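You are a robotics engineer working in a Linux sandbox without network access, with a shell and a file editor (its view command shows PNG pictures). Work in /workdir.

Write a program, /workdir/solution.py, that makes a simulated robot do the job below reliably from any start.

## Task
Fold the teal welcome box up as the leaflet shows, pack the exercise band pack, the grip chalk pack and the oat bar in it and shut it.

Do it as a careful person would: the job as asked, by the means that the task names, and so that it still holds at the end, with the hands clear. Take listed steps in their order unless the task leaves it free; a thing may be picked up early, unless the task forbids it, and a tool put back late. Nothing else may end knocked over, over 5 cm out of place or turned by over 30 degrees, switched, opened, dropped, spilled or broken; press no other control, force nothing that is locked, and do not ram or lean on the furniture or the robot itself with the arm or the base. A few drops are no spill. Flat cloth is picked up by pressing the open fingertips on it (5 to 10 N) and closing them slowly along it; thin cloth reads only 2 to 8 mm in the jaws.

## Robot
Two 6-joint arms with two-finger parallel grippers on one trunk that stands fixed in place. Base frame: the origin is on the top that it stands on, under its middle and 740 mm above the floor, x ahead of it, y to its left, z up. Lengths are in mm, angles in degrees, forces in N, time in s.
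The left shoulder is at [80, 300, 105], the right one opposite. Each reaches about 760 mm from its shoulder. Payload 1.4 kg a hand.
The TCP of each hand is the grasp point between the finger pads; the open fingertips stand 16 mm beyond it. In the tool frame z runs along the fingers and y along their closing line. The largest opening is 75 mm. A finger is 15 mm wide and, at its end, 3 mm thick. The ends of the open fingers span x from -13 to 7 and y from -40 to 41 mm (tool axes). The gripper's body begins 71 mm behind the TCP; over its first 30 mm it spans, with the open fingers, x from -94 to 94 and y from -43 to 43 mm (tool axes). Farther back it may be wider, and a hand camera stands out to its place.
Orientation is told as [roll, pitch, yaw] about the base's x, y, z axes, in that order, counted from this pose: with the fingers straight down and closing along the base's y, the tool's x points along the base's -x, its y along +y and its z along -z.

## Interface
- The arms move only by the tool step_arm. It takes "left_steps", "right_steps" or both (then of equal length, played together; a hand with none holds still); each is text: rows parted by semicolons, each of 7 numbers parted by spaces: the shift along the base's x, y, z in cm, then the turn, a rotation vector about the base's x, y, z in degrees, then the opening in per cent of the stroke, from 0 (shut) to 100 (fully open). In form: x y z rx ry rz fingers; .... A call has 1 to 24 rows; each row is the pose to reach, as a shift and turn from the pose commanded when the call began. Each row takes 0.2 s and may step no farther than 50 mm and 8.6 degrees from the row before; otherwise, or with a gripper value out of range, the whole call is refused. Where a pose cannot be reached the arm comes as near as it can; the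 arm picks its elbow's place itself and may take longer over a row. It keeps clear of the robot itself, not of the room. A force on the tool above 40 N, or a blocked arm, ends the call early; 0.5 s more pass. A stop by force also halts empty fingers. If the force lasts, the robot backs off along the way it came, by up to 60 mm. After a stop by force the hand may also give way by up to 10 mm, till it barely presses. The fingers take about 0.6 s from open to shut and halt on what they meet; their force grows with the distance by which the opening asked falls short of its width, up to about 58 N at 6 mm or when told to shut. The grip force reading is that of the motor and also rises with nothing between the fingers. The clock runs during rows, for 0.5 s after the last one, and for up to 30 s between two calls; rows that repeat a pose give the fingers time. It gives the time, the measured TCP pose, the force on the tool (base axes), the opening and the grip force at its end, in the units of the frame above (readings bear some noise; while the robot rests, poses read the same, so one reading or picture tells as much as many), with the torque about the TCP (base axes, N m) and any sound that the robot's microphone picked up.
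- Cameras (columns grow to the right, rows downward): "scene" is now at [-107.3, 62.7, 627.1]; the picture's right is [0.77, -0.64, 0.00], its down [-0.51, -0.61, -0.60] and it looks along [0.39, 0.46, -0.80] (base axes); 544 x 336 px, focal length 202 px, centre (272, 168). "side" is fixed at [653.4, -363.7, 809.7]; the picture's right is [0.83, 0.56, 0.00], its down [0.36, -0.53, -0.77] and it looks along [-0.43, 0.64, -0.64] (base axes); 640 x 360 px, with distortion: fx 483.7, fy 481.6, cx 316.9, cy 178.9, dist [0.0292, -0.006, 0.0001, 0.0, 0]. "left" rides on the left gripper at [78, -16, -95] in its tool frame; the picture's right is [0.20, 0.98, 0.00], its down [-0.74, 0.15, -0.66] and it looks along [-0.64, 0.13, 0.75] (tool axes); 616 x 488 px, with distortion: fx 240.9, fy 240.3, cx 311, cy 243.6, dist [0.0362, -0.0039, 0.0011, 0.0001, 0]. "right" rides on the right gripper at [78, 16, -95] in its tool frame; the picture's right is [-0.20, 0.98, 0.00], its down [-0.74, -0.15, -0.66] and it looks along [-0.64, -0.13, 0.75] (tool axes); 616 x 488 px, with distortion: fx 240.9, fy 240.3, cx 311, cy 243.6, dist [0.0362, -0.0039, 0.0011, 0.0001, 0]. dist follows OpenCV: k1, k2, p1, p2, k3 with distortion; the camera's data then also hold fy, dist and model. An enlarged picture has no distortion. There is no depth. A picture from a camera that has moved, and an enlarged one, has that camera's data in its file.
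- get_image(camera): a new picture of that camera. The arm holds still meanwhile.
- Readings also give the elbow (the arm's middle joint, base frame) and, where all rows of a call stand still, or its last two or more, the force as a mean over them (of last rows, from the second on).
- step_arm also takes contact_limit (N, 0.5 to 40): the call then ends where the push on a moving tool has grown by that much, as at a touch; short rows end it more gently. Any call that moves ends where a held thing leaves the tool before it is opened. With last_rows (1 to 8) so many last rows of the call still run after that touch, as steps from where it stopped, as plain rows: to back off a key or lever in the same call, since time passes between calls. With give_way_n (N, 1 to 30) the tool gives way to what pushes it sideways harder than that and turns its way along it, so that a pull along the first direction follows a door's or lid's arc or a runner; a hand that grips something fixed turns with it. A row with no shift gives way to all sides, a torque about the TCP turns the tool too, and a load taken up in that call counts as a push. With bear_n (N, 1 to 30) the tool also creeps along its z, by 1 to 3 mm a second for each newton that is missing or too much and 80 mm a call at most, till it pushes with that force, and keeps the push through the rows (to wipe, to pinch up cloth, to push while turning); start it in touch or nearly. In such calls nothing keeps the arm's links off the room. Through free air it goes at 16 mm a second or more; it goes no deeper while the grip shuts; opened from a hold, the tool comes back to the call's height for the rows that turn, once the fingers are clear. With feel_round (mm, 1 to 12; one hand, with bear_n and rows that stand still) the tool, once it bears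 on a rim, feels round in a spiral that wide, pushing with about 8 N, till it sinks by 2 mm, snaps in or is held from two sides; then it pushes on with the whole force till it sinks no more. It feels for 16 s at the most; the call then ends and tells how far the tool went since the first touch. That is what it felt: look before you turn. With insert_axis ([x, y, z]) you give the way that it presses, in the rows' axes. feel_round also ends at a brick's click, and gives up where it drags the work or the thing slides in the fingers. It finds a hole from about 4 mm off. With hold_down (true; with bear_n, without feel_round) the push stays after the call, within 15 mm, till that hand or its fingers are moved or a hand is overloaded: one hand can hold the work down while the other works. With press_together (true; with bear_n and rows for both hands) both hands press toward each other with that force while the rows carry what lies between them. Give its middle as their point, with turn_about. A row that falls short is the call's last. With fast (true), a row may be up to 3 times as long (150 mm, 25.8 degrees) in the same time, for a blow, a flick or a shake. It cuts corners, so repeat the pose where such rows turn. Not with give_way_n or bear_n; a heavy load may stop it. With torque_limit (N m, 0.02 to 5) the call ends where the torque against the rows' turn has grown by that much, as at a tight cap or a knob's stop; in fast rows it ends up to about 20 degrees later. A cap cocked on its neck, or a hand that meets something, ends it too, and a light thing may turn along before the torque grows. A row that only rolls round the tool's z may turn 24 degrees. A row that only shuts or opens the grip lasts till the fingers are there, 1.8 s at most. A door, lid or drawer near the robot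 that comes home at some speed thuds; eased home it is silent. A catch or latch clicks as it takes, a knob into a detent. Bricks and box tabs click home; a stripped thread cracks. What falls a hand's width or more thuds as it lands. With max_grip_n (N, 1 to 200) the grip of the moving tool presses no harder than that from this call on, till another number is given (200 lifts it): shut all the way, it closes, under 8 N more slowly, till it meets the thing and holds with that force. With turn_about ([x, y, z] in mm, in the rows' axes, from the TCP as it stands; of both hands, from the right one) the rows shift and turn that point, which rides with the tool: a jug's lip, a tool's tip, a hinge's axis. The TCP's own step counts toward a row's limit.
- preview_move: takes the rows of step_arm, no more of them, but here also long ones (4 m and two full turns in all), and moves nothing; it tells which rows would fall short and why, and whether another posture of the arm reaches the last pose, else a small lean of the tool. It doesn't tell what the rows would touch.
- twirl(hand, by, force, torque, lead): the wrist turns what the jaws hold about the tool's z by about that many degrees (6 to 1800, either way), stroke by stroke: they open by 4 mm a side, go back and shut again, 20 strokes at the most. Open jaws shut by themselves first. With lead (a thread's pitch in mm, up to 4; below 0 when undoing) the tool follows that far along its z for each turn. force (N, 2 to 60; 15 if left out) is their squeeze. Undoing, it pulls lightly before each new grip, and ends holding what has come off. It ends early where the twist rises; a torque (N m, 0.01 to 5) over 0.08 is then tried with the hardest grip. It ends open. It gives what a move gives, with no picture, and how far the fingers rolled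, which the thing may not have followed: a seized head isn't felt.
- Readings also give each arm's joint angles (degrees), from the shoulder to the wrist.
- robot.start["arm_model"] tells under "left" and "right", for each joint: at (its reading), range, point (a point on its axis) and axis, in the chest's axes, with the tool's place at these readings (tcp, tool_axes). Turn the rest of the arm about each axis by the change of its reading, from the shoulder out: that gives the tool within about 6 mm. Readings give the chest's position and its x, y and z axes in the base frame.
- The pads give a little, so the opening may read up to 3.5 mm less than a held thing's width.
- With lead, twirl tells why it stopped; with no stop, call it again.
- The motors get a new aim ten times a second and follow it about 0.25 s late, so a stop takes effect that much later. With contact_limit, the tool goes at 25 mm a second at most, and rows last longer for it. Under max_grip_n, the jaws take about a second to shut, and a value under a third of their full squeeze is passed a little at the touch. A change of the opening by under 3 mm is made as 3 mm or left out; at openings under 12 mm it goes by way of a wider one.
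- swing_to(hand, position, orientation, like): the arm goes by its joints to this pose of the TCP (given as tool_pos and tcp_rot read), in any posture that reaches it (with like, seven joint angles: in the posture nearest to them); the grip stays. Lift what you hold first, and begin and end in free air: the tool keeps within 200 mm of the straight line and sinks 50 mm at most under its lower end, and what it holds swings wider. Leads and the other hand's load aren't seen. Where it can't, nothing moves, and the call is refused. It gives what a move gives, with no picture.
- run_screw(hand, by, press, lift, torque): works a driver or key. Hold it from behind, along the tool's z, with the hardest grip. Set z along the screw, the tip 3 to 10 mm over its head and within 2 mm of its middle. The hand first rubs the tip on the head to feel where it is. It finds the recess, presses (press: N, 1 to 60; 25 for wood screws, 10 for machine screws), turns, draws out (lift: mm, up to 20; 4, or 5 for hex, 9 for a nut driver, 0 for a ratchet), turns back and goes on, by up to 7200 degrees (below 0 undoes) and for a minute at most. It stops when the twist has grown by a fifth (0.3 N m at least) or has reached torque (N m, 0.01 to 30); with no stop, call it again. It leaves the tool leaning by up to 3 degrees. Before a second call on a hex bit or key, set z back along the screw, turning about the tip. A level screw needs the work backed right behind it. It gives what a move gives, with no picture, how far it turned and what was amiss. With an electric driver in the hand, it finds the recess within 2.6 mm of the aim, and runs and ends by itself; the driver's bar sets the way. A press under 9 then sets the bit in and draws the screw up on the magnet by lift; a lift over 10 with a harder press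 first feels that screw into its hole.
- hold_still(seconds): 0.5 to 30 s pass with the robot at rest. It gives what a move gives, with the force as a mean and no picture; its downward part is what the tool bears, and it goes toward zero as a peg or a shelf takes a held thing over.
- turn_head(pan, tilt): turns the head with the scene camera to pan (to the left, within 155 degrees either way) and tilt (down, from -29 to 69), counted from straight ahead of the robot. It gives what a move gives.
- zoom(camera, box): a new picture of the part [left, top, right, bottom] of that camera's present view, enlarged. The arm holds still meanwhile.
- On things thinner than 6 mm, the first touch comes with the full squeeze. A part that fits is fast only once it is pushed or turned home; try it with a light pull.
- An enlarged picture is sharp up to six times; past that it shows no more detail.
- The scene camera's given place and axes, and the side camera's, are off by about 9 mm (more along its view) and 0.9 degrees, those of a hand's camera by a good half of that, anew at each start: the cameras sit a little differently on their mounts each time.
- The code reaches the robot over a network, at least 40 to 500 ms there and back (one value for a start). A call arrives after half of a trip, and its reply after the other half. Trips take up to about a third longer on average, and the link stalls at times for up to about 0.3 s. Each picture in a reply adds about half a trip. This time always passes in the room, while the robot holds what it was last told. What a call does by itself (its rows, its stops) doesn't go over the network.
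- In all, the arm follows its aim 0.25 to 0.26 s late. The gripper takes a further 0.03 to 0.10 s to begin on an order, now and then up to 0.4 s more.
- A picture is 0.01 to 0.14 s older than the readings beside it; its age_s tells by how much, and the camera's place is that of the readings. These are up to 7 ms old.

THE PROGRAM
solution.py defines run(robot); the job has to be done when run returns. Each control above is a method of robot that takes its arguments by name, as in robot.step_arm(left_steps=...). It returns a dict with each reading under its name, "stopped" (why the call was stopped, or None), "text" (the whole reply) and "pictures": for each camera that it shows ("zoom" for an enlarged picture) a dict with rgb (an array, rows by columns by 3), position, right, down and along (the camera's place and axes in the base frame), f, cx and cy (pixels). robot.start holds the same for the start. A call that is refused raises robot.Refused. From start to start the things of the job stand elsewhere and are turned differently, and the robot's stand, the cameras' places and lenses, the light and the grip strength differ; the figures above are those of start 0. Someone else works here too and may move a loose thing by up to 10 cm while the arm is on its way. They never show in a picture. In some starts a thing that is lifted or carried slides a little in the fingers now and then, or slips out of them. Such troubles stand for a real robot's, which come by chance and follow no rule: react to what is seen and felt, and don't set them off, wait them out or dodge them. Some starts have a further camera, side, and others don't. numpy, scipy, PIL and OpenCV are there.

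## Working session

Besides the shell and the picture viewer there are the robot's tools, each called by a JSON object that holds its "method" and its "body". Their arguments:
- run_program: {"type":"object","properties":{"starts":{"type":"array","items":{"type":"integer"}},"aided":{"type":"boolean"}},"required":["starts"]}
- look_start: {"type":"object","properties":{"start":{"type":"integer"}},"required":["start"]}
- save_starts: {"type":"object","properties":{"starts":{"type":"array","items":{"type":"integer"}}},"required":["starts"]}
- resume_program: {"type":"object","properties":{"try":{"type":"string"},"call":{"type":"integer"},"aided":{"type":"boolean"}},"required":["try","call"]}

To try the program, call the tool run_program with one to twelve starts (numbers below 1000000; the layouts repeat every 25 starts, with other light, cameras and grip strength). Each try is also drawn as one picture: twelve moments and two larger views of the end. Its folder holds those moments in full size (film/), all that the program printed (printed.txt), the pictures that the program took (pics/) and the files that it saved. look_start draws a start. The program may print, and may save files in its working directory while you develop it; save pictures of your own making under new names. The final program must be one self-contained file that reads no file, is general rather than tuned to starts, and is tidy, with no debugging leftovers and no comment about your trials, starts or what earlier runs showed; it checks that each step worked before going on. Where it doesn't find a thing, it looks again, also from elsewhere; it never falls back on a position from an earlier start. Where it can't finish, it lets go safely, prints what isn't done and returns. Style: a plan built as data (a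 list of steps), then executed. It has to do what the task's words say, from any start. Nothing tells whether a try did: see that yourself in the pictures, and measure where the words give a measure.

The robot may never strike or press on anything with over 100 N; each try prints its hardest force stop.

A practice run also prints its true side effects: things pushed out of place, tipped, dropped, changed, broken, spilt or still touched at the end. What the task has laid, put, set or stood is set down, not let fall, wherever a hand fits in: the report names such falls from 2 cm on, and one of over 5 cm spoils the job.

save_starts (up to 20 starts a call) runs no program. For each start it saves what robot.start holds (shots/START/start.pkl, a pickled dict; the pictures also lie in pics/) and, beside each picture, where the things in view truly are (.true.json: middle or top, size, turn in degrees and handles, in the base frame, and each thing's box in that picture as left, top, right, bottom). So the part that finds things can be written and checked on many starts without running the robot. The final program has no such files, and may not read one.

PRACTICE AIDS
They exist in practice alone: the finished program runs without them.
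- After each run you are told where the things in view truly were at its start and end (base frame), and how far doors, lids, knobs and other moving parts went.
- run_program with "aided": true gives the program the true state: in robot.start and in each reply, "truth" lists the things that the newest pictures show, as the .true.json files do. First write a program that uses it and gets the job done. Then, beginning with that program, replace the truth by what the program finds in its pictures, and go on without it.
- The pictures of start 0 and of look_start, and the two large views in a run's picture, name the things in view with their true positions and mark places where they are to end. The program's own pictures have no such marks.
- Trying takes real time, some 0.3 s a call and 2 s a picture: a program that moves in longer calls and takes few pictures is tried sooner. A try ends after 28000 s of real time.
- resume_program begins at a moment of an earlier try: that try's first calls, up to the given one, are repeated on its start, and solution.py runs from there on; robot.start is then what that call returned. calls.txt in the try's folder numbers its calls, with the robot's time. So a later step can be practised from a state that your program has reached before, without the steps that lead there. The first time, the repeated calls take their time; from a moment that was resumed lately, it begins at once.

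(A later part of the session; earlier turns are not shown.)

View /workdir/runs/088_start142/film.png

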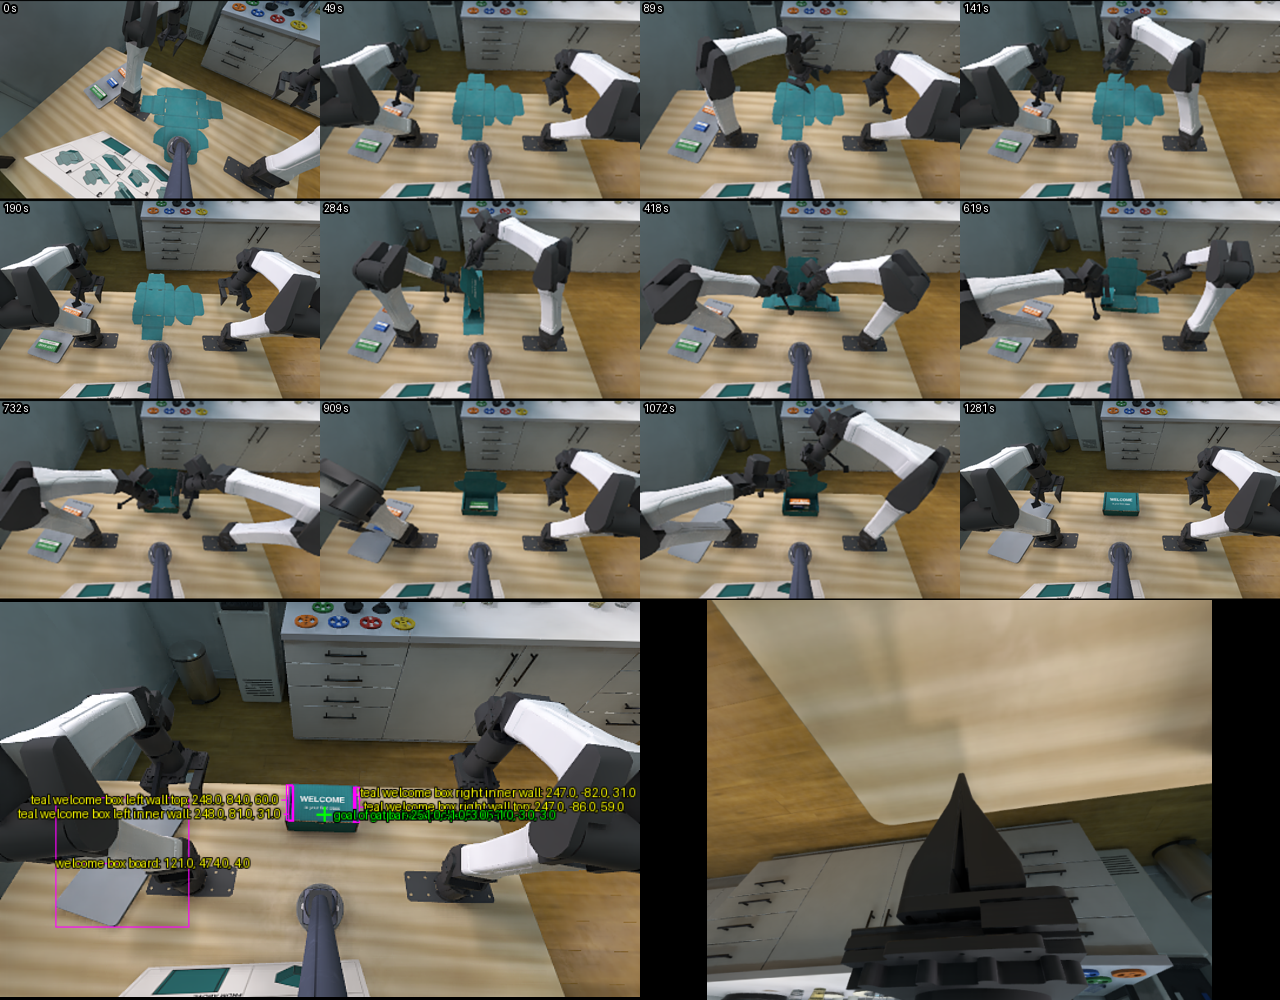

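View /workdir/tmp/m087.png

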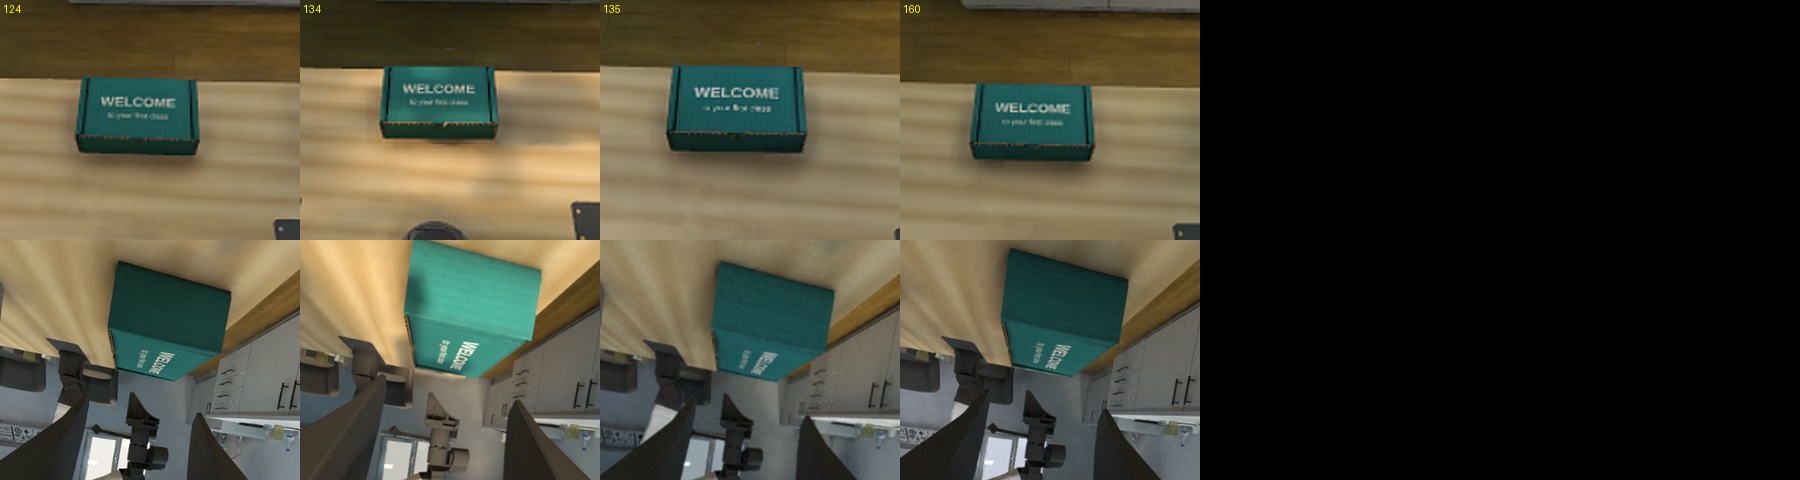

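```bash
cd /workdir && for d in runs/087_* runs/088_*; do echo "== $d $(cmp -s $d/solution.py solution.py && echo same-program)"; cat $d/printed.txt; done; echo; grep -n -i -E "open\(|pickle|truth|imwrite|\.save\(|np\.load|debug|trial|earlier run|start [0-9]|TODO" solution.py; grep -n "^import\|^from\|print(" solution.py; python3 -m py_compile solution.py && echo compiles; tail -90 solution.py
```

```text
== runs/087_start124 same-program
Could not stand the front and back walls up: the back is not folded far enough.
The box is folded, packed and shut.
== runs/087_start134 same-program
The box is folded, packed and shut.
== runs/087_start135 same-program
The box is folded, packed and shut.
== runs/087_start160 same-program
Could not pack the oat bar: the oat bar does not get to the box.
The box is folded, packed and shut.
== runs/088_start136 same-program
The box is folded, packed and shut.
== runs/088_start137 same-program
The box is folded, packed and shut.
== runs/088_start138 same-program
The box is folded, packed and shut.
== runs/088_start139 same-program
Could not pack the oat bar: the oat bar does not get to the box.
The box is folded, packed and shut.
== runs/088_start140 same-program
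Could not roll the right wall over: the side wall does not go home.
Could not pack the exercise band pack: the exercise band pack does not get to the box.
Could not pack the grip chalk pack: the grip chalk pack is not in the jaws.
The box is folded, packed and shut.
== runs/088_start141 same-program
Could not pack the oat bar: the oat bar does not get to the box.
The box is folded, packed and shut.
== runs/088_start142 same-program
The box is folded, packed and shut.
== runs/088_start143 same-program
The box is folded, packed and shut.
== runs/088_start144 same-program
The box is folded, packed and shut.
== runs/088_start145 same-program
The box is folded, packed and shut.
== runs/088_start146 same-program
The box is folded, packed and shut.
== runs/088_start147 same-program
The box is folded, packed and shut.

7:from contextlib import suppress
8:from functools import lru_cache
9:from itertools import product
11:import cv2
12:import numpy as np
13:from scipy.optimize import least_squares
14:from scipy.spatial.transform import Rotation
1554:def footprint(name, spot):
1619:        others = [footprint(n, at) for n, (at, misfit) in seen.items() if misfit < 12]
1625:            needed = np.vstack([footprint(name, end), [*p[:2], 0, 4], *([*(end + s * beside)[:2], 0, 14] for s in (-1, 1))])
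1864:                print(f"Could not {what}: {trouble}.")
2105:            print("Not done: " + "; ".join(what for what, *_ in PLAN[k:]) + ".")
2107:    print("The box is folded, packed and shut.")
compiles
            self.carry(vec(self.edge - 90, -80, 0))
            self.observe(place=(15, 15, 6))

    def put_in(self, name):
        floor = 3 + sum(PACKS[n][0][2] for n in list(PACKS)[:list(PACKS).index(name)])
        self.observe()
        middle = self.see_packed(name, floor)[0] if self.taken == name else None
        if middle is None:
            if self.taken == name:
                self.make_room()
            offset = self.pick(name)
            self.taken, self.regrips = name, 0
            self.bring_pack(name)
        else:
            self.regrips += 1
            offset = self.regrip(name, middle, floor)
        self.stow(floor, offset)
        middle, flat = self.see_packed(name, floor)
        if middle is None or not flat and self.regrips < 3:
            raise Trouble(f"the {name} does not lie flat in the box")

    def see_flaps(self, *creases):
        self.observe({"lid": 4, "tuck": 4, **dict.fromkeys(creases, 12)}, either(*creases, angles=(95, 50, 0)), at=(30, 0, 90))

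    def fold_lid_wing(self, hand):
        if self.again:
            self.see_flaps(hand + " wing")
        self.park(*HANDS)
        self.bring_box(90)
        self.hold_tuck(other(hand))
        self.observe(at=(30, 0, 90))
        self.fold_wing(hand)
        self.park(hand)
        self.release(other(hand), 44, 50)
        self.park(other(hand))
        self.see_flaps(hand + " wing")
        self.require(88, hand + " wing")

    def fold_tuck(self):
        if self.again:
            self.see_flaps("tuck")
        self.hold_tuck("left")
        self.crease_tuck("left")
        self.park("left")
        self.observe({"lid": 4, "tuck": 12}, either("tuck", angles=(48, 25, 0)), at=(30, 0, 90))
        self.require(38, "tuck")

    def see_lid(self):
        """Look at the lid from the side, where any gap shows."""
        self.use("left")
        self.go_to("left", vec(-15, 140, 130), leaning(0, 52, 90), 75)
        if not self.match(self.hand_view("left"), self.box, {"box": (8, 8, 3), "lid": 8, "tuck": 8}, LID_GUESSES):
            self.observe({"lid": 8, "tuck": 8}, LID_GUESSES, at=(0, 0, 60))
            raise Trouble("the lid is not to be seen from the side")
        self.park("left")

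    def shut_lid(self):
        if self.again:
            self.see_lid()
        x, _, z = on_panel("tuck", self.folds, 268, 0, 1.5)
        if x < -56 or z > 60:
            self.shut("left")
        else:
            self.press_lid("left")
        self.park("right")
        self.see_lid()
        self.require(83, "lid")
        self.require(80, "tuck")


ATTEMPTS = 12
PLAN = [("clear the view", Job.clear_view),
        *[(f"measure the {h} arm on the flat box", Job.measure, h) for h in HANDS],
        ("stand the front and back walls up", Job.stand_walls),
        *[(f"fold the {h} ears in", Job.fold_ears, h) for h in HANDS],
        *[(f"roll the {h} wall over", Job.close_side, h) for h in HANDS],
        ("draw the box nearer", Job.bring_box, 90),
        *[(f"pack the {name}", Job.put_in, name) for name in PACKS],
        *[(f"fold the {h} wing in", Job.fold_lid_wing, h) for h in HANDS],
        ("fold the tuck in", Job.fold_tuck),
        ("shut the lid", Job.shut_lid)]


def run(robot):
    job = Job(robot)
    for k, step in enumerate(PLAN):
        if not job.attempt(*step):
            print("Not done: " + "; ".join(what for what, *_ in PLAN[k:]) + ".")
            return
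    print("The box is folded, packed and shut.")
```

```bash
cd /workdir && n=$(grep -n "does not get to the box" solution.py | head -1 | cut -d: -f1); sed -n "$((n-32)),$((n+4))p" solution.py
```

```text
            spot = self.spot_pack(name)

        def spare(beyond):
            q = arm.reach(*self.over(spot, 10, beyond))[0]
            return min(self.clearance("left", q), self.box_room("left", q, 100), 8) - abs(beyond) / 100

        beyond = max(size[0] * vec(0, 0.1, 0.22, -0.1, -0.22), key=spare)
        (p, A), wide = self.over(spot, 0, beyond), min(100, (size[1] + 26) / 0.75)
        self.play(free=True, left=arm.line([(p + 40 * EZ, A, wide)]), max_grip_n=200)
        self.trim("left", within=2)
        self.play(left=arm.line([(p + 16 * EZ, A), (p, A, wide, -EZ)], 8))
        p[2] = arm.tip()[0][2]
        now = self.locate(name, min(p[2], BOARD))[0]
        along, across, _ = (99, 99, 0) if now is None else vec(*(now - arm.tip()[0])[:2], 0) @ A
        if abs(along - beyond) < 12 and abs(across) < 12:
            self.grasp(name, p + (3 if p[2] < BOARD + 8 else 7) * EZ, A)
        self.missed = None if self.holds() else spot
        self.play(left=arm.line([(p + 15 * EZ, A), (p + 36 * EZ, A)], 12))
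        if not self.holds():
            raise Trouble(f"the {name} is not in the jaws")
        return along

    def bring_pack(self, name):
        """Carry the held pack low over the table, and then over the side wall."""
        def toward(y, z):
            return lambda: self.play(left=arm.arc(arm.reach(*self.keyed(vec(-25, y, z), STOW_GRIP)[:2])[0]))

        self.use("left")
        arm = self.arms["left"]
        for leg in (toward(230, 42), self.observe, toward(175, 70),
                    lambda: self.move("left", *[(P, STOW_GRIP) for P in (vec(-15, 150, 80), vec(-12, 30, 80), vec(0, -4, 72))])):
            if not self.holds() or leg():
                raise Trouble(f"the {name} does not get to the box")

    def stow(self, floor, offset):
        """Set the held pack down in the middle of the box, at height floor."""
        A, P = STOW_GRIP, vec(3, max(-2 - offset, -10 - floor), floor)
```

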